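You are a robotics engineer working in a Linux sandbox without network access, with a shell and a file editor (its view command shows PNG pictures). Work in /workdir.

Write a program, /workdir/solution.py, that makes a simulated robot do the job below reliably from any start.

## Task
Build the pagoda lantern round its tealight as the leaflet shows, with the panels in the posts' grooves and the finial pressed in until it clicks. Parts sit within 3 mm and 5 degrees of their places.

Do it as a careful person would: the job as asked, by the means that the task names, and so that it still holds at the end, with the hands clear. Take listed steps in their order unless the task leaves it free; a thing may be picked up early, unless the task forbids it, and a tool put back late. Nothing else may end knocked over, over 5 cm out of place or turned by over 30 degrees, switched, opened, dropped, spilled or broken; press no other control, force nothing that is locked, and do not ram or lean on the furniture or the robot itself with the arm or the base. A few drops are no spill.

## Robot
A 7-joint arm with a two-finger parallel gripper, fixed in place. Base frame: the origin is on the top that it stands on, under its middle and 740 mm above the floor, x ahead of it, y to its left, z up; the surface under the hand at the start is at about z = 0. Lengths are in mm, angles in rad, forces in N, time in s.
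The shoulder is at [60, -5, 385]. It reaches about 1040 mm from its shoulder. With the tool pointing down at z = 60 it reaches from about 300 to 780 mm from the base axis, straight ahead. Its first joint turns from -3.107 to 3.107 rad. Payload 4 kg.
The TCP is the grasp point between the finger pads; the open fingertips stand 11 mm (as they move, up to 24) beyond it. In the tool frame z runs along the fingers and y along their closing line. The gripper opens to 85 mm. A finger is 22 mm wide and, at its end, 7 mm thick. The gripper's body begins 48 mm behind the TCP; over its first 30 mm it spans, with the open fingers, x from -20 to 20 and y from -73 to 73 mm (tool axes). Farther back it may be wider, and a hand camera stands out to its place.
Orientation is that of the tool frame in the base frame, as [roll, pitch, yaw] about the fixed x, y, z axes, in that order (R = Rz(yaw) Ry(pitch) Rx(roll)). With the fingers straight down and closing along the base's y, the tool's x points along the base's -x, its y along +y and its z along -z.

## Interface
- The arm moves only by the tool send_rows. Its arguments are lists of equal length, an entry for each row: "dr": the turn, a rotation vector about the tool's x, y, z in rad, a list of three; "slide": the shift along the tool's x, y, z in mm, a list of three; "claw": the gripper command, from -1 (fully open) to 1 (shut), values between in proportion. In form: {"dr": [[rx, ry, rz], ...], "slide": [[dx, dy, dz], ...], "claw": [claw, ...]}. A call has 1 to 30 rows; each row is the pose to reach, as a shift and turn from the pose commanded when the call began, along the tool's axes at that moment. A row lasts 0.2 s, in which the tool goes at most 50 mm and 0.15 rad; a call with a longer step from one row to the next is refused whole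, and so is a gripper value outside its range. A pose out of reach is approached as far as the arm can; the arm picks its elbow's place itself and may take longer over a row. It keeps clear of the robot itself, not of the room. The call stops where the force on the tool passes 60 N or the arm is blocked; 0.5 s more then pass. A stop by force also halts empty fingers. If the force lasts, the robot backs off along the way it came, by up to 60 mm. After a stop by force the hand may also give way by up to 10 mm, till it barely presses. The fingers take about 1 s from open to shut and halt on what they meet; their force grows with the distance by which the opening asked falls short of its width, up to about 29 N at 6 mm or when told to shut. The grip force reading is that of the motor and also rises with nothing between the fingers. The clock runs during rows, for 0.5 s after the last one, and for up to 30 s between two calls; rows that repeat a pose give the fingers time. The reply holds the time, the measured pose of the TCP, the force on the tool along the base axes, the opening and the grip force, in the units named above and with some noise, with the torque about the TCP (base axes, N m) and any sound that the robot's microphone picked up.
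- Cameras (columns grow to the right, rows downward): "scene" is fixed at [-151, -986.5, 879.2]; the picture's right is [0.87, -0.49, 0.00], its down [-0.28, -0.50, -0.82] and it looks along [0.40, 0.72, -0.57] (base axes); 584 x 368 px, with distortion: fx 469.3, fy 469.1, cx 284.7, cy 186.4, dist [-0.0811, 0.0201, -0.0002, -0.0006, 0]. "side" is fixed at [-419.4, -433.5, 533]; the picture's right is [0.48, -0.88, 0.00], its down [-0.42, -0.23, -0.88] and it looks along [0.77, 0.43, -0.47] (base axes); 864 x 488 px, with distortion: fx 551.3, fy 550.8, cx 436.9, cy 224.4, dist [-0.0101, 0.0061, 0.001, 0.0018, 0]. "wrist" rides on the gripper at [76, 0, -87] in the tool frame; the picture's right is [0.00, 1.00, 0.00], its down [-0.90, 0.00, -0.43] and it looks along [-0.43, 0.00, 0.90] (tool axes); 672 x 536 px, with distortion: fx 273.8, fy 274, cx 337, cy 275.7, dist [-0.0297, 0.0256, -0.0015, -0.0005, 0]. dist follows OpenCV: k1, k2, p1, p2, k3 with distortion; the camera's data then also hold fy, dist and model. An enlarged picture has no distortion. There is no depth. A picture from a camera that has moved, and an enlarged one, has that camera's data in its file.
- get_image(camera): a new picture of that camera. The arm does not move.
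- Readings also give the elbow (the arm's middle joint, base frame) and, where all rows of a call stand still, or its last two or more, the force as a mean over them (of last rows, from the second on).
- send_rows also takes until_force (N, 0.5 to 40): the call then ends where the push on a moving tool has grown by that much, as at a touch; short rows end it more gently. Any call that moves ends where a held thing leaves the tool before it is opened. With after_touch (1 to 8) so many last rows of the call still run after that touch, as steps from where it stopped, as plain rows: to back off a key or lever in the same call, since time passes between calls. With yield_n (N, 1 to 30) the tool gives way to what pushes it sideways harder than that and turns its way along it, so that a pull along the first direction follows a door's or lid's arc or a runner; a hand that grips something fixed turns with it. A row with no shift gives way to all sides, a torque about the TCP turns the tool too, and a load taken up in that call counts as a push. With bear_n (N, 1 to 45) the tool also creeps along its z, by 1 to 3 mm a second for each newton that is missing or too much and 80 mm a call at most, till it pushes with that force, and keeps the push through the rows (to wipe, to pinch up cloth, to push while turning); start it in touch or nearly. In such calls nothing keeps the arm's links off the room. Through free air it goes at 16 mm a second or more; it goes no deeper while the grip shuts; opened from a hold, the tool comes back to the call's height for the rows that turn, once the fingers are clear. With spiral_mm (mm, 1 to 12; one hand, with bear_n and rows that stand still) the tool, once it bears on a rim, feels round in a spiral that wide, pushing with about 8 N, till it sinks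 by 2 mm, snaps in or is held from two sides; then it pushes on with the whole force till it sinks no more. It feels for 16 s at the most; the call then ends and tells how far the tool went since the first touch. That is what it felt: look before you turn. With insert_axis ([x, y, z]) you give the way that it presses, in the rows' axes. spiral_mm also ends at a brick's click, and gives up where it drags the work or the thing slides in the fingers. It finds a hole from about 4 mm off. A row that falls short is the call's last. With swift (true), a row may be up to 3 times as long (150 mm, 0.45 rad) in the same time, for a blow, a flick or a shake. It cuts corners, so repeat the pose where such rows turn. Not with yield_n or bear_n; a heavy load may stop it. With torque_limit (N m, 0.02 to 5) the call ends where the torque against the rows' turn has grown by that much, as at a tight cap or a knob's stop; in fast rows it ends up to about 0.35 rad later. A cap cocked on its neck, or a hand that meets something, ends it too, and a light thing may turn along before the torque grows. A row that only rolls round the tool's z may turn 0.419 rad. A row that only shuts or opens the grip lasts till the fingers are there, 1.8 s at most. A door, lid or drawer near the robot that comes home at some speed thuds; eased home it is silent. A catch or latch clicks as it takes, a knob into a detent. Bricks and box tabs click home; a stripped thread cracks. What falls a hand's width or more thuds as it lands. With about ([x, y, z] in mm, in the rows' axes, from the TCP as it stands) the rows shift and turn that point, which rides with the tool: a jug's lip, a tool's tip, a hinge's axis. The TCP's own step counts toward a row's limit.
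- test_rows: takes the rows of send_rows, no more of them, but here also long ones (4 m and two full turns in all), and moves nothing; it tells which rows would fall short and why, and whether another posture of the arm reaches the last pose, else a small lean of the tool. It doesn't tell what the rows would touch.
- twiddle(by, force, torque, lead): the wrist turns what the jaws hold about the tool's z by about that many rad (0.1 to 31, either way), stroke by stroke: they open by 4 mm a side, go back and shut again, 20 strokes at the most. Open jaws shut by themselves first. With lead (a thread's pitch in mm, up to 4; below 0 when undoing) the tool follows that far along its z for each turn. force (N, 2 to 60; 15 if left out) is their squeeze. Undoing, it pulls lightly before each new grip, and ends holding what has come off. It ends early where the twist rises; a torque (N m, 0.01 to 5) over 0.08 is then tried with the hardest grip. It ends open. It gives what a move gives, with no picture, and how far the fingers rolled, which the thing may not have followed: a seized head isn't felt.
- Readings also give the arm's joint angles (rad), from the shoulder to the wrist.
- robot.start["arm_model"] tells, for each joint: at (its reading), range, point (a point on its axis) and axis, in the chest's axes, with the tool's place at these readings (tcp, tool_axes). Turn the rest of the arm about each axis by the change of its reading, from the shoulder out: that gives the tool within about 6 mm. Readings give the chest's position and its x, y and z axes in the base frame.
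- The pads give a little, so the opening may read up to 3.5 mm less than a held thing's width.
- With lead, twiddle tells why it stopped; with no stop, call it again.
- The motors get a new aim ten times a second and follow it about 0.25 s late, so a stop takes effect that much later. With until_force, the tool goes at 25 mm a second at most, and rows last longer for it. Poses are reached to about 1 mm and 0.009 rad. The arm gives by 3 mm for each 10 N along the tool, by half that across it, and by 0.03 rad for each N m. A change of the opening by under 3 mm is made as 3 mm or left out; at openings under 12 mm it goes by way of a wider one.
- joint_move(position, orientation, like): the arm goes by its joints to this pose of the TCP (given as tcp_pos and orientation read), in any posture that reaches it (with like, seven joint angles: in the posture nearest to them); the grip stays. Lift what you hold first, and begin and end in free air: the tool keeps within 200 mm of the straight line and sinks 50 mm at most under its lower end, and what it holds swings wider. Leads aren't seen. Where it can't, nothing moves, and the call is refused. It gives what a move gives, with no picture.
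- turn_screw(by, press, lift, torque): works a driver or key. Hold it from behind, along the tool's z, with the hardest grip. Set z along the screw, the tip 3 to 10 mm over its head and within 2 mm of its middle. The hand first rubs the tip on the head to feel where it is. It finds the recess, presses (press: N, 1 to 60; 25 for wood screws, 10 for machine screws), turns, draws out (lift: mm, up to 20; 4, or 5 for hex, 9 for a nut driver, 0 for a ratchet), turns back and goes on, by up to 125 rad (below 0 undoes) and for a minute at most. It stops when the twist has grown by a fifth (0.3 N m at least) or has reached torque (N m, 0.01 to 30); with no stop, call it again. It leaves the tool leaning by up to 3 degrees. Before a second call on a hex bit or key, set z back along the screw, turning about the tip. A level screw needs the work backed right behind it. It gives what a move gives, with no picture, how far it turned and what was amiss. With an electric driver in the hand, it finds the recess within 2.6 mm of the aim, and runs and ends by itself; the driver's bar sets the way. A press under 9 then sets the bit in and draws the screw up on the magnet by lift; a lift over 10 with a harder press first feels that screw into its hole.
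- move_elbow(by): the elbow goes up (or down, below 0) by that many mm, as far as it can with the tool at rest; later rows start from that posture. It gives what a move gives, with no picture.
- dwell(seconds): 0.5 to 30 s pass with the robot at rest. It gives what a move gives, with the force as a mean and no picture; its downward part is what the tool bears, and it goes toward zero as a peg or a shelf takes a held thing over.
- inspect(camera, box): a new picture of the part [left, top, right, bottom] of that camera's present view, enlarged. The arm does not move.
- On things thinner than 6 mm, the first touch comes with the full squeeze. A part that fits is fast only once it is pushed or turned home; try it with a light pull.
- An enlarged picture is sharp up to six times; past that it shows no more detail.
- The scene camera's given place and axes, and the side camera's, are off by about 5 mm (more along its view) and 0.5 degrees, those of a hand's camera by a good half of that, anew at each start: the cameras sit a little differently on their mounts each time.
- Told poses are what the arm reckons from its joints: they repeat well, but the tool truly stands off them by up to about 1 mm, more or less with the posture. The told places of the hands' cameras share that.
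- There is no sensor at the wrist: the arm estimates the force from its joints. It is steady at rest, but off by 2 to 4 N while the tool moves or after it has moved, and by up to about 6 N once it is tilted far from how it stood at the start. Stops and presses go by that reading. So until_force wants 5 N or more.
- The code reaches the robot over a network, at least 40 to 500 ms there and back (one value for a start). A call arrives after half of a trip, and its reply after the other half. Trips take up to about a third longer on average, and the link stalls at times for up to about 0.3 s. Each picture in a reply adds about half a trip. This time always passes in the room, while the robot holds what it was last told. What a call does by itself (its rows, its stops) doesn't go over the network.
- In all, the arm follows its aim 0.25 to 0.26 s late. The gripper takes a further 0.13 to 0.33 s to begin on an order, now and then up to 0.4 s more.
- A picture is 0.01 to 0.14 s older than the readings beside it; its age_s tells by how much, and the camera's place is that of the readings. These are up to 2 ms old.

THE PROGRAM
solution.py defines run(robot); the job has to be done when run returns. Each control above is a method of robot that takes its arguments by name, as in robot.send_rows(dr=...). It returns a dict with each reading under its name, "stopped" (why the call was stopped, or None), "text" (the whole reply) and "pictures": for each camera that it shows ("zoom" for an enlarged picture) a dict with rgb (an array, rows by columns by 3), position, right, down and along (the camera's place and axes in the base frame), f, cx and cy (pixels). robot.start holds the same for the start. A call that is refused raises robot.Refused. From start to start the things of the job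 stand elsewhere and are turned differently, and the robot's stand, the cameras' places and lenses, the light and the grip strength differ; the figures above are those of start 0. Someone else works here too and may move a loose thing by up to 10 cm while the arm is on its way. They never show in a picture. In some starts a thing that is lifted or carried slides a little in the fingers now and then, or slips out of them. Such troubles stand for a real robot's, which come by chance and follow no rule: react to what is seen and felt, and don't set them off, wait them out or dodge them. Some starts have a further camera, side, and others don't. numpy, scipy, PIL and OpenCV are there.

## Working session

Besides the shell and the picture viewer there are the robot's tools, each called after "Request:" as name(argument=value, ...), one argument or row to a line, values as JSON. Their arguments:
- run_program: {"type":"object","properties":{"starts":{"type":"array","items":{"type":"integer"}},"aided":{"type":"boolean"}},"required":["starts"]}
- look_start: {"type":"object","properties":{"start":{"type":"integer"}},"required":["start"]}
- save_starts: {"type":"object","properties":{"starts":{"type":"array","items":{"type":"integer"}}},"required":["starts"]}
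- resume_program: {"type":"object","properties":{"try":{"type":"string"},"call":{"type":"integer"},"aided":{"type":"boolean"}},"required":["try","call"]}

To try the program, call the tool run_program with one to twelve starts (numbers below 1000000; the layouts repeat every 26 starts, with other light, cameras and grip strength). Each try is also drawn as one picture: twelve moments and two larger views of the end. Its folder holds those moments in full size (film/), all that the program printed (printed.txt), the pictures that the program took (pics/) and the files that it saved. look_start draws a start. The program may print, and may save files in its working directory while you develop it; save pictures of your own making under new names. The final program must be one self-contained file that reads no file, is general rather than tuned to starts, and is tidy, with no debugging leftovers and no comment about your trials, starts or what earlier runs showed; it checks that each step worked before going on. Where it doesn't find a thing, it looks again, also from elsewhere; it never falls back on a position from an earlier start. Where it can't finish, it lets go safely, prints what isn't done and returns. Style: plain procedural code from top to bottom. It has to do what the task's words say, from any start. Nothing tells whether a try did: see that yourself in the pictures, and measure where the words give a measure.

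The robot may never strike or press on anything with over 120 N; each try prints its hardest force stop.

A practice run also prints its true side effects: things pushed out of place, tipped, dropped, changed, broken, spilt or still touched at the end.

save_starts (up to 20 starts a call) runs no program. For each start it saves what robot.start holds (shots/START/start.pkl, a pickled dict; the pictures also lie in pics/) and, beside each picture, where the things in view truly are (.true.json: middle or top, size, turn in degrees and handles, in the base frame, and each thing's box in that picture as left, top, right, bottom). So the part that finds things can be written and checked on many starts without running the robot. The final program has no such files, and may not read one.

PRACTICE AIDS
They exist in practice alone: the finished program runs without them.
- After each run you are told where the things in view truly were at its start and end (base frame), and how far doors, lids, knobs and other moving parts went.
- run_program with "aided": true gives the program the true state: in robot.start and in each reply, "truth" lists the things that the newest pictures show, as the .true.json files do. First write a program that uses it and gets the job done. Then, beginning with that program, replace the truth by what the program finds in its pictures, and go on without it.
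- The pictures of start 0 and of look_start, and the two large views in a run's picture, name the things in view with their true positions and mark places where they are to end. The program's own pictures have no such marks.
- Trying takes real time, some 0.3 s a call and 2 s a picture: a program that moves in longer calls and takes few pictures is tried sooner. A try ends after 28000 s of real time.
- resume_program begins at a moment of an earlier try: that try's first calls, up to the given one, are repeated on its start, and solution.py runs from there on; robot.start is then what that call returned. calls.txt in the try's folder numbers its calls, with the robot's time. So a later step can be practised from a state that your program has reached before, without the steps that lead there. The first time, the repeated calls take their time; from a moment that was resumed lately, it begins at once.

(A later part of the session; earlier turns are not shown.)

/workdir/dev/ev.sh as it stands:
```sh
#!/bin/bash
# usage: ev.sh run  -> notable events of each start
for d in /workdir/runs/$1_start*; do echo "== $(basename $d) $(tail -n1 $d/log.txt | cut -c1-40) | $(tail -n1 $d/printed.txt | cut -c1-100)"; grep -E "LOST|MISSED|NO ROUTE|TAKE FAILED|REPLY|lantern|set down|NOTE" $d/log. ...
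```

Request:
run_program(
  starts=[116,117,118,119,120,121,122,123,124,125,126,127],
)

```text
start 116: the program ran to its end; ended at 917 s after 372 calls; force stops 0; side effects: none; picture: runs/050_start116/film.png
truly, at the start (base frame, mm): lantern plinth middle [416.0, 178.0, 12.0], turned -15.0 degrees; battery tealight middle [542.0, -58.0, 17.0], turned -145.0 degrees; grooved post middle [345.0, 551.0, 66.0], turned -90.0 degrees; fretwork panel middle [185.0, 536.0, 57.0], turned -90.0 degrees; grooved post middle [345.0, 497.0, 66.0], turned -90.0 degrees; fretwork panel middle [185.0, 424.0, 57.0], turned -90.0 degrees; grooved post middle [345.0, 443.0, 66.0], turned -90.0 degrees; fretwork panel middle [265.0, 536.0, 57.0], turned -90.0 degrees; grooved post middle [345.0, 389.0, 66.0], turned -90.0 degrees; fretwork panel middle [265.0, 424.0, 57.0], turned -90.0 degrees; large roof middle [209.0, -107.0, 27.0], turned -98.0 degrees; upper storey middle [141.0, 154.0, 25.0], turned -84.0 degrees; small roof middle [136.0, -285.0, 23.0], turned 115.0 degrees; brass finial middle [423.0, -237.0, 10.0], turned -25.0 degrees; leaflet middle [532.0, 548.0, 133.0], turned -95.0 degrees
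truly, at the end (base frame, mm): lantern plinth middle [416.0, 178.0, 12.0], turned -15.0 degrees; battery tealight middle [415.0, 178.0, 35.0], turned -115.0 degrees; grooved post middle [447.0, 124.0, 66.0], turned 166.0 degrees; fretwork panel middle [459.0, 167.0, 73.0], turned -105.0 degrees; grooved post middle [470.0, 210.0, 66.0], turned 165.0 degrees; fretwork panel middle [428.0, 221.0, 73.0], turned 165.0 degrees; grooved post middle [385.0, 232.0, 66.0], turned 165.0 degrees; fretwork panel middle [405.0, 135.0, 73.0], turned 165.0 degrees; grooved post middle [362.0, 147.0, 66.0], turned 75.0 degrees; fretwork panel middle [373.0, 190.0, 73.0], turned -105.0 degrees; large roof middle [416.0, 179.0, 144.0], turned -105.0 degrees; upper storey middle [416.0, 179.0, 187.0], turned -105.0 degrees; small roof middle [416.0, 179.0, 228.0], turned 75.0 degrees; brass finial middle [416.0, 179.0, 264.0], turned -120.0 degrees
The lantern is built and the finial clicked.

start 117: the program ran to its end; ended at 945 s after 362 calls; force stops 0; side effects: none; picture: runs/050_start117/film.png
truly, at the start (base frame, mm): lantern plinth middle [466.0, 44.0, 12.0], turned 54.0 degrees; battery tealight middle [507.0, -180.0, 17.0], turned -105.0 degrees; grooved post middle [704.0, 216.0, 66.0], turned -135.0 degrees; fretwork panel middle [581.0, 319.0, 57.0], turned -135.0 degrees; grooved post middle [666.0, 178.0, 66.0], turned -135.0 degrees; fretwork panel middle [501.0, 240.0, 57.0], turned -135.0 degrees; grooved post middle [628.0, 140.0, 66.0], turned -135.0 degrees; fretwork panel middle [637.0, 262.0, 57.0], turned -135.0 degrees; grooved post middle [590.0, 102.0, 66.0], turned -135.0 degrees; fretwork panel middle [558.0, 183.0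, 57.0], turned -135.0 degrees; large roof middle [280.0, -105.0, 27.0], turned 132.0 degrees; upper storey middle [82.0, -401.0, 25.0], turned -32.0 degrees; small roof middle [-4.0, -288.0, 23.0], turned -173.0 degrees; brass finial middle [319.0, -271.0, 10.0], turned -152.0 degrees; leaflet middle [811.0, 116.0, 133.0], turned -136.0 degrees
truly, at the end (base frame, mm): lantern plinth middle [466.0, 44.0, 12.0], turned 54.0 degrees; battery tealight middle [466.0, 44.0, 35.0], turned -118.0 degrees; grooved post middle [528.0, 54.0, 66.0], turned -36.0 degrees; fretwork panel middle [493.0, 80.0, 73.0], turned 144.0 degrees; grooved post middle [456.0, 106.0, 66.0], turned 144.0 degrees; fretwork panel middle [502.0, 18.0, 73.0], turned 54.0 degrees; grooved post middle [405.0, 34.0, 66.0], turned 54.0 degrees; fretwork panel middle [430.0, 70.0, 73.0], turned -126.0 degrees; grooved post middle [476.0, -17.0, 66.0], turned 54.0 degrees; fretwork panel middle [440.0, 9.0, 73.0], turned 144.0 degrees; large roof middle [467.0, 44.0, 144.0], turned 144.0 degrees; upper storey middle [467.0, 44.0, 187.0], turned -36.0 degrees; small roof middle [467.0, 44.0, 228.0], turned 145.0 degrees; brass finial middle [467.0, 44.0, 264.0], turned 107.0 degrees
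The lantern is built and the finial clicked.

start 118: the program ran to its end; ended at 936 s after 421 calls; force stops 0; side effects: none; picture: runs/050_start118/film.png
truly, at the start (base frame, mm): lantern plinth middle [159.0, 333.0, 12.0], turned -4.0 degrees; battery tealight middle [225.0, -45.0, 17.0], turned -158.0 degrees; grooved post middle [345.0, 651.0, 66.0], turned -90.0 degrees; fretwork panel middle [185.0, 636.0, 57.0], turned -90.0 degrees; grooved post middle [345.0, 597.0, 66.0], turned -90.0 degrees; fretwork panel middle [185.0, 524.0, 57.0], turned -90.0 degrees; grooved post middle [345.0, 543.0, 66.0], turned -90.0 degrees; fretwork panel middle [265.0, 636.0, 57.0], turned -90.0 degrees; grooved post middle [345.0, 489.0, 66.0], turned -90.0 degrees; fretwork panel middle [265.0, 524.0, 57.0], turned -90.0 degrees; large roof middle [513.0, 175.0, 27.0], turned 168.0 degrees; upper storey middle [558.0, 33.0, 25.0], turned 79.0 degrees; small roof middle [195.0, -232.0, 23.0], turned -75.0 degrees; brass finial middle [327.0, -271.0, 10.0], turned -125.0 degrees; leaflet middle [527.0, 624.0, 133.0], turned -89.0 degrees
truly, at the end (base frame, mm): lantern plinth middle [159.0, 333.0, 12.0], turned -4.0 degrees; battery tealight middle [159.0, 332.0, 35.0], turned 18.0 degrees; grooved post middle [112.0, 292.0, 66.0], turned 176.0 degrees; fretwork panel middle [203.0, 330.0, 73.0], turned -94.0 degrees; grooved post middle [206.0, 374.0, 66.0], turned -94.0 degrees; fretwork panel middle [162.0, 377.0, 73.0], turned 176.0 degrees; grooved post middle [200.0, 286.0, 66.0], turned -94.0 degrees; fretwork panel middle [156.0, 289.0, 73.0], turned 176.0 degrees; grooved post middle [118.0, 380.0, 66.0], turned -94.0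 degrees; fretwork panel middle [115.0, 336.0, 73.0], turned -94.0 degrees; large roof middle [159.0, 334.0, 144.0], turned -94.0 degrees; upper storey middle [159.0, 334.0, 187.0], turned 176.0 degrees; small roof middle [159.0, 334.0, 228.0], turned 176.0 degrees; brass finial middle [159.0, 334.0, 264.0], turned -19.0 degrees
The lantern is built and the finial clicked.

start 119: the program ran to its end; ended at 745 s after 279 calls; force stops 0; side effects: none; picture: runs/050_start119/film.png
truly, at the start (base frame, mm): lantern plinth middle [356.0, 182.0, 12.0], turned -46.0 degrees; battery tealight middle [137.0, 176.0, 17.0], turned -94.0 degrees; grooved post middle [345.0, 551.0, 66.0], turned -90.0 degrees; fretwork panel middle [185.0, 536.0, 57.0], turned -90.0 degrees; grooved post middle [345.0, 497.0, 66.0], turned -90.0 degrees; fretwork panel middle [185.0, 424.0, 57.0], turned -90.0 degrees; grooved post middle [345.0, 443.0, 66.0], turned -90.0 degrees; fretwork panel middle [265.0, 536.0, 57.0], turned -90.0 degrees; grooved post middle [345.0, 389.0, 66.0], turned -90.0 degrees; fretwork panel middle [265.0, 424.0, 57.0], turned -90.0 degrees; large roof middle [223.0, -125.0, 27.0], turned -89.0 degrees; upper storey middle [211.0, 18.0, 25.0], turned -43.0 degrees; small roof middle [159.0, -329.0, 23.0], turned -114.0 degrees; brass finial middle [334.0, -286.0, 10.0], turned 112.0 degrees; leaflet middle [614.0, 449.0, 133.0], turned -91.0 degrees
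truly, at the end (base frame, mm): lantern plinth middle [356.0, 182.0, 12.0], turned -46.0 degrees; battery tealight middle [69.0, 127.0, 17.0], turned -92.0 degrees; grooved post middle [345.0, 551.0, 66.0], turned -90.0 degrees; fretwork panel middle [185.0, 536.0, 57.0], turned -90.0 degrees; grooved post middle [345.0, 497.0, 66.0], turned -90.0 degrees; fretwork panel middle [185.0, 424.0, 57.0], turned -90.0 degrees; grooved post middle [345.0, 443.0, 66.0], turned -90.0 degrees; fretwork panel middle [265.0, 536.0, 57.0], turned -90.0 degrees; grooved post middle [345.0, 389.0, 66.0], turned -90.0 degrees; fretwork panel middle [265.0, 424.0, 57.0], turned -90.0 degrees; large roof middle [223.0, -125.0, 27.0], turned -89.0 degrees; upper storey middle [211.0, 18.0, 25.0], turned -43.0 degrees; small roof middle [159.0, -329.0, 23.0], turned -114.0 degrees; brass finial middle [334.0, -286.0, 10.0], turned 112.0 degrees
Not done: not in place: tealight, post, post, post, post, panel, panel, panel, panel, large roof, upper storey, small roof, finial

start 120: the program ran to its end; ended at 821 s after 354 calls; force stops 0; side effects: none; picture: runs/050_start120/film.png
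truly, at the start (base frame, mm): lantern plinth middle [238.0, 196.0, 12.0], turned -155.0 degrees; battery tealight middle [290.0, -141.0, 17.0], turned 40.0 degrees; grooved post middle [669.0, 252.0, 66.0], turned -135.0 degrees; fretwork panel middle [545.0, 354.0, 57.0], turned -135.0 degrees; grooved post middle [631.0, 214.0, 66.0], turned -135.0 degrees; fretwork panel middle [466.0, 275.0, 57.0], turned -135.0 degrees; grooved post middle [593.0, 175.0, 66.0], turned -135.0 degrees; fretwork panel middle [602.0, 298.0, 57.0], turned -135.0 degrees; grooved post middle [554.0, 137.0, 66.0], turned -135.0 degrees; fretwork panel middle [523.0, 218.0, 57.0], turned -135.0 degrees; large roof middle [443.0, 35.0, 27.0], turned 154.0 degrees; upper storey middle [148.0, -156.0, 25.0], turned -17.0 degrees; small roof middle [-2.0, -280.0, 23.0], turned -161.0 degrees; brass finial middle [265.0, -270.0, 10.0], turned -135.0 degrees; leaflet middle [822.0, 40.0, 133.0], turned -127.0 degrees
truly, at the end (base frame, mm): lantern plinth middle [238.0, 196.0, 12.0], turned -155.0 degrees; battery tealight middle [237.0, 195.0, 35.0], turned 105.0 degrees; grooved post middle [216.0, 137.0, 66.0], turned 115.0 degrees; fretwork panel middle [278.0, 214.0, 73.0], turned -65.0 degrees; grooved post middle [179.0, 217.0, 66.0], turned 115.0 degrees; fretwork panel middle [219.0, 236.0, 73.0], turned -156.0 degrees; grooved post middle [259.0, 254.0, 66.0], turned -156.0 degrees; fretwork panel middle [198.0, 178.0, 73.0], turned -65.0 degrees; grooved post middle [296.0, 174.0, 66.0], turned -156.0 degrees; fretwork panel middle [256.0, 156.0, 73.0], turned -155.0 degrees; large roof middle [237.0, 196.0, 144.0], turned -155.0 degrees; upper storey middle [237.0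, 196.0, 187.0], turned 25.0 degrees; small roof middle [237.0, 196.0, 228.0], turned -65.0 degrees; brass finial middle [237.0, 196.0, 264.0], turned -6.0 degrees
The lantern is built and the finial clicked.

start 121: the program ran to its end; ended at 859 s after 393 calls; force stops 0; side effects: none; picture: runs/050_start121/film.png
truly, at the start (base frame, mm): lantern plinth middle [209.0, 244.0, 12.0], turned 55.0 degrees; battery tealight middle [314.0, 91.0, 17.0], turned -43.0 degrees; grooved post middle [345.0, 551.0, 66.0], turned -90.0 degrees; fretwork panel middle [185.0, 536.0, 57.0], turned -90.0 degrees; grooved post middle [345.0, 497.0, 66.0], turned -90.0 degrees; fretwork panel middle [185.0, 424.0, 57.0], turned -90.0 degrees; grooved post middle [345.0, 443.0, 66.0], turned -90.0 degrees; fretwork panel middle [265.0, 536.0, 57.0], turned -90.0 degrees; grooved post middle [345.0, 389.0, 66.0], turned -90.0 degrees; fretwork panel middle [265.0, 424.0, 57.0], turned -90.0 degrees; large roof middle [510.0, 77.0, 27.0], turned 129.0 degrees; upper storey middle [404.0, -284.0, 25.0], turned 137.0 degrees; small roof middle [179.0, -204.0, 23.0], turned -109.0 degrees; brass finial middle [156.0, 62.0, 10.0], turned -45.0 degrees; leaflet middle [527.0, 565.0, 133.0], turned -90.0 degrees
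truly, at the end (base frame, mm): lantern plinth middle [209.0, 244.0, 12.0], turned 55.0 degrees; battery tealight middle [209.0, 243.0, 35.0], turned -10.0 degrees; grooved post middle [220.0, 183.0, 66.0], turned -125.0 degrees; fretwork panel middle [234.0, 281.0, 73.0], turned -35.0 degrees; grooved post middle [198.0, 306.0, 66.0], turned -125.0 degrees; fretwork panel middle [173.0, 270.0, 73.0], turned -125.0 degrees; grooved post middle [270.0, 255.0, 66.0], turned -125.0 degrees; fretwork panel middle [245.0, 219.0, 73.0], turned -125.0 degrees; grooved post middle [148.0, 233.0, 66.0], turned -34.0 degrees; fretwork panel middle [184.0, 208.0, 73.0], turned -35.0 degrees; large roof middle [210.0, 244.0, 144.0], turned 146.0 degrees; upper storey middle [210.0, 245.0, 187.0], turned -124.0 degrees; small roof middle [210.0, 245.0, 228.0], turned -35.0 degrees; brass finial middle [210.0, 245.0, 264.0], turned -20.0 degrees
The lantern is built and the finial clicked.

start 122: the program ran to its end; ended at 1396 s after 633 calls; force stops 0; side effects: none; picture: runs/050_start122/film.png
truly, at the start (base frame, mm): lantern plinth middle [358.0, -9.0, 12.0], turned 88.0 degrees; battery tealight middle [416.0, -126.0, 17.0], turned -18.0 degrees; grooved post middle [345.0, 351.0, 66.0], turned -90.0 degrees; fretwork panel middle [185.0, 336.0, 57.0], turned -90.0 degrees; grooved post middle [345.0, 297.0, 66.0], turned -90.0 degrees; fretwork panel middle [185.0, 224.0, 57.0], turned -90.0 degrees; grooved post middle [345.0, 243.0, 66.0], turned -90.0 degrees; fretwork panel middle [265.0, 336.0, 57.0], turned -90.0 degrees; grooved post middle [345.0, 189.0, 66.0], turned -90.0 degrees; fretwork panel middle [265.0, 224.0,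 57.0], turned -90.0 degrees; large roof middle [118.0, -244.0, 27.0], turned -93.0 degrees; upper storey middle [530.0, -296.0, 25.0], turned -82.0 degrees; small roof middle [259.0, -507.0, 23.0], turned 31.0 degrees; brass finial middle [273.0, -168.0, 10.0], turned -122.0 degrees; leaflet middle [529.0, 368.0, 133.0], turned -104.0 degrees
truly, at the end (base frame, mm): lantern plinth middle [358.0, -9.0, 12.0], turned 88.0 degrees; battery tealight middle [359.0, -10.0, 35.0], turned 3.0 degrees; grooved post middle [401.0, -55.0, 66.0], turned 87.0 degrees; fretwork panel middle [360.0, 35.0, 73.0], turned 178.0 degrees; grooved post middle [313.0, -52.0, 66.0], turned 88.0 degrees; fretwork panel middle [314.0, -8.0, 73.0], turned 88.0 degrees; grooved post middle [404.0, 33.0, 66.0], turned 88.0 degrees; fretwork panel middle [357.0, -54.0, 73.0], turned 178.0 degrees; fretwork panel middle [402.0, -11.0, 73.0], turned -92.0 degrees; large roof middle [358.0, -10.0, 144.0], turned -3.0 degrees; upper storey middle [359.0, -10.0, 187.0], turned -92.0 degrees; small roof middle [358.0, -10.0, 228.0], turned 88.0 degrees; brass finial middle [358.0, -10.0, 264.0], turned -76.0 degrees
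The lantern is built and the finial clicked.

start 123: the program ran to its end; ended at 1050 s after 464 calls; force stops 0; side effects: none; picture: runs/050_start123/film.png
truly, at the start (base frame, mm): lantern plinth middle [282.0, 183.0, 12.0], turned 166.0 degrees; battery tealight middle [433.0, -373.0, 17.0], turned -120.0 degrees; grooved post middle [295.0, 551.0, 66.0], turned -90.0 degrees; fretwork panel middle [135.0, 536.0, 57.0], turned -90.0 degrees; grooved post middle [295.0, 497.0, 66.0], turned -90.0 degrees; fretwork panel middle [135.0, 424.0, 57.0], turned -90.0 degrees; grooved post middle [295.0, 443.0, 66.0], turned -90.0 degrees; fretwork panel middle [215.0, 536.0, 57.0], turned -90.0 degrees; grooved post middle [295.0, 389.0, 66.0], turned -90.0 degrees; fretwork panel middle [215.0, 424.0, 57.0], turned -90.0 degrees; large roof middle [231.0, -40.0, 27.0], turned -63.0 degrees; upper storey middle [471.0, -203.0, 25.0], turned -179.0 degrees; small roof middle [75.0, -326.0, 23.0], turned -129.0 degrees; brass finial middle [383.0, -71.0, 10.0], turned -117.0 degrees
truly, at the end (base frame, mm): lantern plinth middle [282.0, 183.0, 12.0], turned 166.0 degrees; fretwork panel middle [293.0, 226.0, 73.0], turned 166.0 degrees; grooved post middle [250.0, 237.0, 66.0], turned -104.0 degrees; fretwork panel middle [272.0, 140.0, 73.0], turned 166.0 degrees; grooved post middle [315.0, 130.0, 66.0], turned 166.0 degrees; fretwork panel middle [239.0, 194.0, 73.0], turned -104.0 degrees; large roof middle [282.0, 183.0, 144.0], turned -14.0 degrees; upper storey middle [282.0, 184.0, 187.0], turned -103.0 degrees; small roof middle [282.0, 183.0, 228.0], turned 77.0 degrees; brass finial middle [282.0, 183.0, 264.0],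 turned -96.0 degrees
The lantern is built and the finial clicked.

start 124: the program ran to its end; ended at 936 s after 395 calls; force stops 0; side effects: none; picture: runs/050_start124/film.png
truly, at the start (base frame, mm): lantern plinth middle [101.0, 375.0, 12.0], turned 169.0 degrees; battery tealight middle [334.0, -54.0, 17.0], turned 138.0 degrees; grooved post middle [345.0, 651.0, 66.0], turned -90.0 degrees; fretwork panel middle [185.0, 636.0, 57.0], turned -90.0 degrees; grooved post middle [345.0, 597.0, 66.0], turned -90.0 degrees; fretwork panel middle [185.0, 524.0, 57.0], turned -90.0 degrees; grooved post middle [345.0, 543.0, 66.0], turned -90.0 degrees; fretwork panel middle [265.0, 636.0, 57.0], turned -90.0 degrees; grooved post middle [345.0, 489.0, 66.0], turned -90.0 degrees; fretwork panel middle [265.0, 524.0, 57.0], turned -90.0 degrees; large roof middle [284.0, 156.0, 27.0], turned 17.0 degrees; upper storey middle [552.0, -73.0, 25.0], turned -161.0 degrees; small roof middle [143.0, -202.0, 23.0], turned -103.0 degrees; brass finial middle [470.0, 50.0, 10.0], turned -105.0 degrees; leaflet middle [526.0, 528.0, 133.0], turned -77.0 degrees
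truly, at the end (base frame, mm): lantern plinth middle [101.0, 375.0, 12.0], turned 169.0 degrees; battery tealight middle [101.0, 375.0, 35.0], turned -121.0 degrees; grooved post middle [50.0, 340.0, 66.0], turned 169.0 degrees; fretwork panel middle [109.0, 419.0, 73.0], turned -11.0 degrees; grooved post middle [136.0, 324.0, 66.0], turned 169.0 degrees; fretwork panel middle [145.0, 367.0, 73.0], turned -101.0 degrees; grooved post middle [66.0, 427.0, 66.0], turned 169.0 degrees; fretwork panel middle [58.0, 384.0, 73.0], turned -101.0 degrees; grooved post middle [153.0, 410.0, 66.0], turned 169.0 degrees; fretwork panel middle [92.0, 332.0, 73.0], turned -11.0 degrees; large roof middle [102.0, 375.0, 144.0], turned 169.0 degrees; upper storey middle [101.0, 375.0, 187.0], turned -101.0 degrees; small roof middle [100.0, 376.0, 228.0], turned 79.0 degrees; brass finial middle [100.0, 376.0, 264.0], turned -47.0 degrees
The lantern is built and the finial clicked.

start 125: the program ran to its end; ended at 937 s after 377 calls; force stops 0; side effects: none; picture: runs/050_start125/film.png
truly, at the start (base frame, mm): lantern plinth middle [412.0, 248.0, 12.0], turned 164.0 degrees; battery tealight middle [311.0, -203.0, 17.0], turned -49.0 degrees; grooved post middle [775.0, 287.0, 66.0], turned -135.0 degrees; fretwork panel middle [651.0, 390.0, 57.0], turned -135.0 degrees; grooved post middle [737.0, 249.0, 66.0], turned -135.0 degrees; fretwork panel middle [572.0, 310.0, 57.0], turned -135.0 degrees; grooved post middle [699.0, 211.0, 66.0], turned -135.0 degrees; fretwork panel middle [708.0, 333.0, 57.0], turned -135.0 degrees; grooved post middle [660.0, 173.0, 66.0], turned -135.0 degrees; fretwork panel middle [629.0, 254.0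, 57.0], turned -135.0 degrees; large roof middle [525.0, -132.0, 27.0], turned 46.0 degrees; upper storey middle [453.0, -265.0, 25.0], turned -178.0 degrees; small roof middle [141.0, -335.0, 23.0], turned -147.0 degrees; brass finial middle [267.0, -161.0, 10.0], turned -137.0 degrees; leaflet middle [795.0, 68.0, 133.0], turned -136.0 degrees
truly, at the end (base frame, mm): lantern plinth middle [412.0, 248.0, 12.0], turned 164.0 degrees; battery tealight middle [413.0, 249.0, 35.0], turned 24.0 degrees; grooved post middle [442.0, 194.0, 66.0], turned 74.0 degrees; fretwork panel middle [400.0, 206.0, 73.0], turned -16.0 degrees; grooved post middle [467.0, 278.0, 66.0], turned 164.0 degrees; fretwork panel middle [454.0, 236.0, 73.0], turned -106.0 degrees; grooved post middle [358.0, 218.0, 66.0], turned 163.0 degrees; fretwork panel middle [370.0, 260.0, 73.0], turned 74.0 degrees; grooved post middle [383.0, 303.0, 66.0], turned 164.0 degrees; fretwork panel middle [424.0, 291.0, 73.0], turned 164.0 degrees; large roof middle [412.0, 249.0, 144.0], turned 164.0 degrees; upper storey middle [412.0, 249.0, 187.0], turned -106.0 degrees; small roof middle [411.0, 249.0, 228.0], turned -16.0 degrees; brass finial middle [411.0, 249.0, 264.0], turned -45.0 degrees
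The lantern is built and the finial clicked.

start 126: the program ran to its end; ended at 825 s after 347 calls; force stops 0; side effects: none; picture: runs/050_start126/film.png
truly, at the start (base frame, mm): lantern plinth middle [375.0, 54.0, 12.0], turned -129.0 degrees; battery tealight middle [314.0, -60.0, 17.0], turned 178.0 degrees; grooved post middle [669.0, 181.0, 66.0], turned -135.0 degrees; fretwork panel middle [545.0, 284.0, 57.0], turned -135.0 degrees; grooved post middle [631.0, 143.0, 66.0], turned -135.0 degrees; fretwork panel middle [466.0, 204.0, 57.0], turned -135.0 degrees; grooved post middle [593.0, 105.0, 66.0], turned -135.0 degrees; fretwork panel middle [602.0, 227.0, 57.0], turned -135.0 degrees; grooved post middle [554.0, 66.0, 66.0], turned -135.0 degrees; fretwork panel middle [523.0, 148.0, 57.0], turned -135.0 degrees; large roof middle [289.0, -207.0, 27.0], turned 45.0 degrees; upper storey middle [363.0, -404.0, 25.0], turned 28.0 degrees; small roof middle [57.0, -440.0, 23.0], turned 51.0 degrees; brass finial middle [180.0, -281.0, 10.0], turned -26.0 degrees; leaflet middle [689.0, -49.0, 133.0], turned -123.0 degrees
truly, at the end (base frame, mm): lantern plinth middle [375.0, 54.0, 12.0], turned -129.0 degrees; battery tealight middle [375.0, 54.0, 35.0], turned -154.0 degrees; grooved post middle [437.0, 60.0, 66.0], turned 142.0 degrees; fretwork panel middle [409.0, 26.0, 73.0], turned -129.0 degrees; grooved post middle [313.0, 48.0, 66.0], turned 141.0 degrees; fretwork panel middle [403.0, 88.0, 73.0], turned 140.0 degrees; grooved post middle [381.0, -8.0, 66.0], turned 51.0 degrees; fretwork panel middle [347.0, 20.0, 73.0], turned 140.0 degrees; grooved post middle [369.0, 116.0, 66.0], turned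 141.0 degrees; fretwork panel middle [341.0, 82.0, 73.0], turned -130.0 degrees; large roof middle [375.0, 55.0, 144.0], turned 140.0 degrees; upper storey middle [375.0, 55.0, 187.0], turned 140.0 degrees; small roof middle [375.0, 55.0, 228.0], turned 140.0 degrees; brass finial middle [375.0, 55.0, 264.0], turned 110.0 degrees; leaflet middle [689.0, -49.0, 133.0], turned -123.0 degrees
The lantern is built and the finial clicked.

start 127: the program ran to its end; ended at 884 s after 401 calls; force stops 0; side effects: none; picture: runs/050_start127/film.png
truly, at the start (base frame, mm): lantern plinth middle [376.0, -138.0, 12.0], turned -147.0 degrees; battery tealight middle [226.0, -119.0, 17.0], turned -31.0 degrees; grooved post middle [570.0, -351.0, 66.0], turned 135.0 degrees; fretwork panel middle [672.0, -227.0, 57.0], turned 135.0 degrees; grooved post middle [532.0, -313.0, 66.0], turned 135.0 degrees; fretwork panel middle [593.0, -148.0, 57.0], turned 135.0 degrees; grooved post middle [494.0, -274.0, 66.0], turned 135.0 degrees; fretwork panel middle [616.0, -284.0, 57.0], turned 135.0 degrees; grooved post middle [455.0, -236.0, 66.0], turned 135.0 degrees; fretwork panel middle [537.0, -204.0, 57.0], turned 135.0 degrees; large roof middle [306.0, 148.0, 27.0], turned 145.0 degrees; upper storey middle [-4.0, 308.0, 25.0], turned 73.0 degrees; small roof middle [158.0, 376.0, 23.0], turned 105.0 degrees; brass finial middle [142.0, 64.0, 10.0], turned 81.0 degrees; leaflet middle [387.0, -456.0, 133.0], turned 138.0 degrees
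truly, at the end (base frame, mm): lantern plinth middle [377.0, -138.0, 12.0], turned -147.0 degrees; battery tealight middle [377.0, -137.0, 35.0], turned 2.0 degrees; grooved post middle [316.0, -125.0, 66.0], turned 123.0 degrees; fretwork panel middle [401.0, -175.0, 73.0], turned -147.0 degrees; grooved post middle [437.0, -150.0, 66.0], turned 123.0 degrees; fretwork panel middle [352.0, -100.0, 73.0], turned -147.0 degrees; grooved post middle [389.0, -77.0, 66.0], turned 123.0 degrees; fretwork panel middle [414.0, -113.0, 73.0], turned 123.0 degrees; grooved post middle [364.0, -199.0, 66.0], turned 123.0 degrees; fretwork panel middle [340.0, -162.0, 73.0], turned 123.0 degrees; large roof middle [378.0, -138.0, 144.0], turned -57.0 degrees; upper storey middle [378.0, -138.0, 187.0], turned -57.0 degrees; small roof middle [378.0, -138.0, 228.0], turned -57.0 degrees; brass finial middle [378.0, -138.0, 264.0], turned -115.0 degrees
The lantern is built and the finial clicked.
```

```bash
cd /workdir; W=150 dev/ev.sh 050 | head -70
```

```text
== 050_start116 [372 916 65] END rss 254 | The lantern is built and the finial clicked.
[251 618 50] MISSED panel 110.51 feeling
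== 050_start117 [362 945 59] END rss 257 | The lantern is built and the finial clicked.
== 050_start118 [421 936 66] END rss 271 | The lantern is built and the finial clicked.
[359 785 60] set down 0.58
== 050_start119 [279 745 115] END rss 277 | Not done: not in place: tealight, post, post, post, post, panel, panel, panel, panel, large roof, up
== 050_start120 [354 821 59] END rss 250 | The lantern is built and the finial clicked.
== 050_start121 [393 859 66] END rss 251 | The lantern is built and the finial clicked.
[210 438 41] MISSED post 15.75 
[286 614 52] MISSED panel 100.17 feeling
== 050_start122 [633 1396 120] END rss 274 | The lantern is built and the finial clicked.
[327 730 54] MISSED small roof 6.6 
[333 743 56] MISSED small roof 6.44 
[339 756 57] MISSED small roof 6.13 
[345 768 59] MISSED small roof 6.07 
[351 781 60] MISSED small roof 6.17 
[357 794 61] MISSED small roof 6.4 
[363 806 63] MISSED small roof 6.06 
[385 848 66] MISSED small roof 6.54 
== 050_start123 [464 1050 95] END rss 294 | The lantern is built and the finial clicked.
[101 222 30] REPLY send_rows stopped in row 9: the held thing left the tool; the commanded pose is now the measured one {'heard': 'thud'}
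[101 225 30] LOST tealight [ 474.1 -267.4 181.1 179.68 0.1 62.42] true None
[135 314 53] set down -2.54
[155 363 55] MISSED tealight 4.3 
[161 375 56] MISSED tealight 6.56 
[167 387 58] MISSED tealight 5.35 
[173 398 59] MISSED tealight 6.74 
[231 526 68] MISSED post 15.06 feeling
== 050_start124 [395 936 60] END rss 259 | The lantern is built and the finial clicked.
== 050_start125 [377 937 61] END rss 255 | The lantern is built and the finial clicked.
[179 438 39] MISSED post 15.77 
[185 451 41] MISSED post 13.6 
== 050_start126 [347 824 58] END rss 258 | The lantern is built and the finial clicked.
== 050_start127 [401 884 65] END rss 250 | The lantern is built and the finial clicked.
[285 623 54] MISSED panel 114.97 feeling
```

```bash
cd /workdir; grep -a -v "survey\|calibration\|\] fallen " runs/050_start119/log.txt | sed -n '14,70p' | tr -s ' ' | cut -c1-170
```

```text
[91 210 23] examine upper storey [212.5 15. 52.5] -> [211.39 18.14 0.01 -0.01 0. 46.51] 0.99
[92 210 24] examine tealight [137.5 175. 0. ] -> [137.88 175.44 -0.19 -0.02 -0.01 -0. ] 0.86
[99 227 27] examine finial [ 356.53 -295.38 -22.5 ] -> [ 355.96 -295.25 16.23 180. 74.61 -22.71] 0.78
[99 227 28] site 9.54 None
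[105 244 29] examine holder [125. 210. 0.] -> [122.68 212.46 -0.05 -0. -0. 18.43] 0.16
[106 244 30] examine holder [170. 182.5 0. ] -> [176.16 189.69 0.01 -0. 0.01 37.06] 0.07
[110 254 30] examine holder [125. 60. 0.] -> [119.21 63.03 0.03 0. -0. 6.88] 0.11
[113 257 31] examine holder [125. 37.5 0. ] -> [120.59 38.82 0.05 0. -0. 7.46] 0.13
[114 257 32] examine holder [200. 220. 0.] -> [200. 220. 0. 0. 0. 0.] 0.0
[114 257 32] plan tealight cost 28.78 pick [ 65. 193. 32. 31. 14. -65.] place [ 32. 347. 78. -33. -7. 102.]
[120 272 32] take tealight [137.51 174.79 -0.13 -0.02 -0.01 -0. ] moved [-0.37 -0.65 0.06] 0.07 true None
[135 303 34] examine tealight [222.5 -10. 0. ] -> [217.16 7.14 0.01 -0. -0. 0. ] 0.18
[135 303 35] FOUND tealight [137.88 175.45 16.31 0. 0. 0. ] 0.0 0.0 [137.88 175.45 32.81] true None
[163 364 39] examine tealight [372.5 427.5 0. ] -> [385.16 428.49 -0.01 0. 0. 0. ] 0.04
[168 381 40] examine tealight [ 157.5 -807.5 0. ] -> [ 159.81 -800.24 0.02 0.01 0.02 0. ] 0.25
[173 398 41] examine tealight [320. 577.5 0. ] -> [330. 572.43 -0.02 0. 0. 0. ] 0.15
[178 415 42] examine tealight [ 20. -532.5 0. ] -> [ 26.35 -529.09 -0.01 0. -0. 0. ] 0.15
[182 422 43] examine tealight [-267.5 -792.5 0. ] -> [-252.22 -779.28 0.03 -0.01 0.01 -0. ] 0.14
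[196 471 47] examine tealight [-122.5 690. 0. ] -> [-122.43 692.35 0.05 0.03 -0. -0. ] 0.14
[196 471 57] FOUND tealight [-123.64 691.48 25. 105.25 -20.1 -6.31] 104.3 0.47 [-123.78 677.38 22.9 ] true None
[204 500 59] examine tealight [-120. 680. 0.] -> [-121.54 685.39 0. -0. -0. 0. ] 0.06
[204 500 68] FOUND tealight [-134.9 682.48 23.56 -175.72 74.71 93.91] 105.25 0.44 [-134.98 668.55 21.32] true None
[231 580 72] examine tealight [ 157.5 -807.5 0. ] -> [ 160.08 -800.1 -0. 0.01 0.02 0. ] 0.26
[236 597 73] examine tealight [372.5 427.5 0. ] -> [385.03 426.86 -0.01 -0. 0. -0. ] 0.04
[237 597 74] examine tealight [322.5 575. 0. ] -> [319.98 571.47 0.06 0. -0.01 0. ] 0.02
[241 610 75] examine tealight [ 20. -532.5 0. ] -> [ 26.52 -529.18 -0.03 0. -0. -0. ] 0.11
[246 626 76] examine tealight [310. 502.5 0. ] -> [304.52 501.83 -0.08 -0. -0. 0. ] 0.07
[260 662 80] examine tealight [-297.5 620. 0. ] -> [-297.52 635.51 -0.01 0.03 -0. -0. ] 0.1
[260 662 90] FOUND tealight [-151.56 720.15 28.9 116.37 -62.44 -24.3 ] 101.86 0.35 [-151.65 705.56 27.15] true None
[266 686 92] examine tealight [ 37.5 580. 0. ] -> [ 37.5 580. 0. 0. 0. 0. ] 0.0
[270 698 93] examine tealight [-287.5 605. 0. ] -> [-298.8 587.41 0.02 0.03 -0. -0. ] 0.13
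[273 704 94] examine tealight [-122.5 707.5 0. ] -> [-121.45 710.67 0. -0. 0. -0. ] 0.09
[273 704 104] FOUND tealight [-141.77 710.07 20.37 -108.63 -47.02 -167.07] 102.58 0.43 [-141.91 695.63 18.52] true None
[277 724 115] FOUND tealight [-154.48 713.75 19.01 -147.47 75.17 122.63] 102.46 0.33 [-154.59 699.29 17.17] true None
[279 745 115] END rss 277
```

View /workdir/runs/050_start119/film.png

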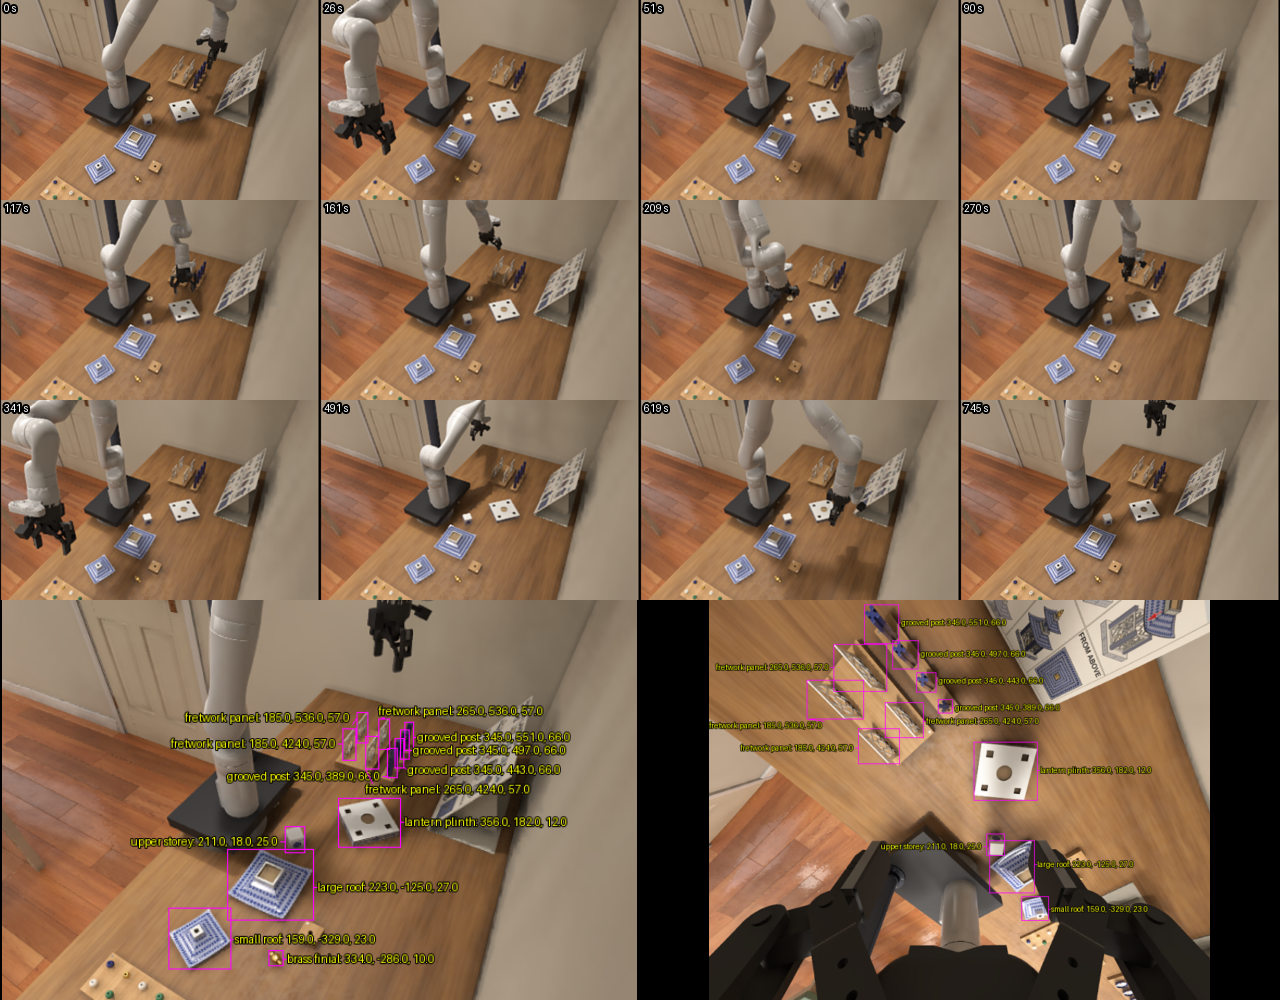

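```bash
cd /workdir; wc -l dev/src/*.py; cat dev/src/55_spot.py
```

```text
    80 dev/src/10_base.py
   162 dev/src/20_models.py
   304 dev/src/30_vision.py
   106 dev/src/40_room.py
   336 dev/src/50_arm.py
   145 dev/src/55_spot.py
   264 dev/src/60_find.py
   399 dev/src/70_handle.py
   249 dev/src/80_run.py
    91 dev/src/89_log.py
  2136 total


# ---------------------------------------------------------------- finding parts in wide pictures
# How a part may rest: its pose, how far a turn changes its looks, and a level slice through it
# as its colour, its height, the half sizes of its outline and those of a hole in it.

RESTS = {
    'plinth': [(pose(), 90, 'pale', 24, (68, 68), (15, 15))],
    'tealight': [(pose(), 0, 'pale', 15, (17, 17), (0, 0))],
    'post': [(pose(z=RACK_FLOOR), 0, 'navy', 105, (8, 8), (0, 0))],
    'panel': [(pose(z=RACK_FLOOR), 180, 'pale', 102, (39, 3), (0, 0))],
    'large roof': [(pose(), 90, 'blue', 14, (76, 76), (22, 22))],
    'upper storey': [(pose(), 90, 'pale', 48, (21, 21), (0, 0))],
    'small roof': [(pose(), 90, 'blue', 12, (50, 50), (10, 10))],
    'finial': [(pose(-20.6, 0, 16.3, pitch=105), 180, 'gold', 10, (17, 8), (0, 0))],
    'holder': [(pose(), 0, 'pit', 18, (3, 3), (0, 0))]}
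SLICE = 2.5
# The poses in which a part rests on bare table.
LIES = {'plinth': [pose()], 'tealight': [pose(), pose(-8, 0, 19, pitch=90)], 'post': [pose(), pose(-58, 0, 8, pitch=90)],
        'panel': [pose(0, 49, 1.5, roll=90)], 'large roof': [pose()], 'upper storey': [pose(), pose(-25, 0, 21, pitch=90)],
        'small roof': [pose()], 'finial': [RESTS['finial'][0][0]]}


def level_slice(pics, paint, z):
    """How much each place at that height shows the colour, as a mean over the pictures."""
    size = int(MAP_CELLS[1] * CELL / SLICE), int(MAP_CELLS[0] * CELL / SLICE)
    total, count = np.zeros(size[::-1], np.float32), np.zeros(size[::-1], np.float32)
    plane = np.array([[0, SLICE, MAP_CORNER[0]], [SLICE, 0, MAP_CORNER[1]], [0, 0, z], [0, 0, 1]])
    for pic in map(slimmed, pics):
        lens = np.array([[pic['f'], 0, pic['centre'][0]], [0, pic['f'], pic['centre'][1]], [0, 0, 1]])
        to_pixels = lens @ (inv(eye(pic)) @ plane)[:3]
        ahead = np.add.outer(to_pixels[2, 1] * np.arange(size[1]), to_pixels[2, 0] * np.arange(size[0])) + to_pixels[2, 2] > 0
        mask = unmasked(pic)
        both = cv2.warpPerspective(np.dstack([colour(pic, paint) * mask, mask]), to_pixels, size,
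                                   flags=cv2.INTER_LINEAR | cv2.WARP_INVERSE_MAP)
        total += both[..., 0] * ahead
        count += both[..., 1] * ahead
    return np.where(count > 0.5, total / np.maximum(count, 0.5), 0.2).astype(np.float32)


def likeness(level, outer, hole, yaw):
    """By how much the colour within the outline passes that beside it and in its hole."""
    reach = int((norm(np.array(outer)) + 16) / SLICE)
    steps = np.arange(-reach, reach + 1) * SLICE
    local = np.stack(np.meshgrid(steps, steps, indexing='ij'), axis=-1) @ pose(yaw=yaw)[:2, :2]
    beyond = np.abs(local) - outer
    in_hole = (np.abs(local) < hole).all(axis=2)
    zones = [(beyond <= 0).all(axis=2) & ~in_hole] + [in_hole] * (hole[0] > 0)
    zones += [(beyond[..., 1 - i] <= 3) & (beyond[..., i] > 3) & (beyond[..., i] < 13) & (s * local[..., i] > 0)
              for i in (0, 1) for s in (1, -1)]
    means = np.array([cv2.filter2D(level, -1, (zone / zone.sum()).astype(np.float32)) for zone in zones])
    return means[0] - 0.6 * means[1:].max(axis=0) - 0.4 * means[1:].mean(axis=0)


def guesses(pics, name, count, near=None, radius=0.0, floor=0.0):
    """The poses at which the pictures' colours look most like the part, as (score, pose)."""
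    ground = grid_points(SLICE)
    distance = norm(ground - SHOULDER * (1, 1, 0))
    allowed = (distance < 880) & (ground[..., 0] - SHOULDER[0] > -0.5 * distance) & (np.kron(S['walls'], np.ones((4, 4))) > 0)
    allowed &= (np.abs(ground[..., :2] - PLATE[:2]) > PLATE[3:5] - 10).any(axis=2)
    if near is not None:
        allowed &= norm(ground[..., :2] - near[:2]) < radius
    for other in S['things']:
        if other is not S['held']:
            close = allowed & (norm(ground - other['pose'][:3, 3] * (1, 1, 0)) < 130)
            allowed[close] = box_distance(ground[close], other['pose'], hull(other['name']) + (0, 0, 0, 0, 0, 300)) > 4
    found = []
    for rest, period, paint, z, outer, hole in RESTS[name]:
        level = level_slice(pics, paint, floor + z)
        best, best_yaw = np.zeros_like(level), np.zeros_like(level)
        for yaw in np.arange(0, max(period, 1), 7.5):
            score = likeness(level, outer, hole, yaw)
            better = allowed & (score > best)
            best[better], best_yaw[better] = score[better], yaw
        for _ in range(count):
            i, j = np.unravel_index(best.argmax(), best.shape)
            if best[i, j] > 0.12:
                found.append((float(best[i, j]), pose(*ground[i, j, :2], floor, best_yaw[i, j]) @ rest))
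            best[norm(ground - ground[i, j]) < max(max(outer), 22)] = 0
    return sorted(found, key=lambda guess: -guess[0])[:count]


def fresh_colour(pic, name):
    """Above 0 where the picture shows the part's colour, below 0 where it doesn't, and 0 where the
    view is barred or something known has that colour."""
    paint, shown = MODELS[name]['colour'], unmasked(pic)
    known = np.zeros_like(shown)
    uv = project(pic, MAP_CORNER + np.argwhere(S['distance'] == 0) * CELL)
    known[tuple(np.rint(uv[within(pic, uv)]).astype(int).T[::-1])] = 1
    known = cv2.dilate(known, np.ones((17, 17)))
    for thing in S['things']:
        if thing['name'] != 'holder' and (paint in ('pale', MODELS[thing['name']]['colour']) or 'roof' in thing['name']):
            for box in apply(thing['pose'], corners(hull(thing['name']) + (0, 0, 0, 2, 2, 2))):
                fill_box(known, pic, box, 1)
    value = colour(pic, paint) - 0.45
    return np.where(value > 0, value * (1 - known), 1.5 * value) * shown


def fallen_guesses(pics, name, near, radius, step):
    """Poses of any tilt at which the part would cover the most of its colour that nothing known accounts for."""
    rng, fields = np.random.default_rng(0), [fresh_colour(slimmed(pic), name) for pic in pics]

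    def evidence(points):
        total, views = 0, 0
        for pic, field in zip(pics, fields):
            uv = project(pic, points)
            seen = within(pic, uv)
            total, views = total + lookup(field, uv) * seen, views + seen
        return total / np.maximum(views, 3)

    def merit(R, t):
        points = inner @ R.as_matrix().transpose(0, 2, 1) + t[:, None]
        lowest = points[..., 2].min(axis=1)
        return evidence(points).mean(axis=1) - 0.02 * np.maximum(1 - lowest, 0) - 0.004 * np.maximum(lowest - 30, 0)

    ground = grid_points(step).reshape(-1, 3)
    ground = ground[(norm(ground[:, :2] - near[:2]) < radius) & (ndimage.map_coordinates(S['walls'], ((ground - MAP_CORNER) / CELL).T[:2], order=0) > 0)]
    seeds = np.vstack([ground + z * Z for z in np.arange(step / 2, 130, step)])
    weights = np.maximum(np.concatenate([evidence(some) for some in np.array_split(seeds, 4)]) - 0.12, 0) ** 2
    if not weights.any():
        return []
    inner = box_edges(hull(name) - (0, 0, 0, 2.5, 2.5, 2.5) * (hull(name) > 3), 9)
    inner = inner[rng.permutation(len(inner))[:48]]
    centre, count = inner.mean(axis=0), 24000
    inner -= centre
    level = Rotation.from_matrix([rest[:3, :3] for rest in LIES[name]])[rng.integers(len(LIES[name]), size=count // 2)]
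    R = Rotation.concatenate([Rotation.from_rotvec(rng.uniform(0, 2 * np.pi, (count // 2, 1)) * Z) * level,
                              Rotation.from_quat(rng.normal(size=(count // 2, 4)))])
    t = rng.choice(seeds, count, p=weights / weights.sum()) - R.apply(inner[rng.integers(len(inner), size=count)])
    kept = np.argsort(-np.concatenate([merit(R[k:k + 6000], t[k:k + 6000]) for k in range(0, count, 6000)]))[:200]
    R, t = R[kept], t[kept]
    for scale in (10, 8, 6, 4, 3, 2, 1.5):
        change = rng.normal(size=(200, 40, 6)) * scale * (np.arange(40) / 40)[:, None]
        R = Rotation.from_rotvec(change[..., 3:].reshape(-1, 3) / norm(inner).max()) * R[np.repeat(np.arange(200), 40)]
        t = (t[:, None] + change[..., :3]).reshape(-1, 3)
        merits = merit(R, t).reshape(200, 40)
        kept = np.arange(200) * 40 + merits.argmax(axis=1)
        R, t, merits = R[kept], t[kept], merits.max(axis=1)
    found = []
    for k in np.argsort(-merits):
        T = twist(np.r_[t[k], R[k].as_rotvec()]) @ pose(*-centre)
        points = apply(T, inner + centre)
        if merits[k] > 0.05 and all(norm(points[:, None] - other).min(axis=1).max() > 3 * step for _, other in found):
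            found.append((T, points))
    return [T for T, _ in found[:8]]
```

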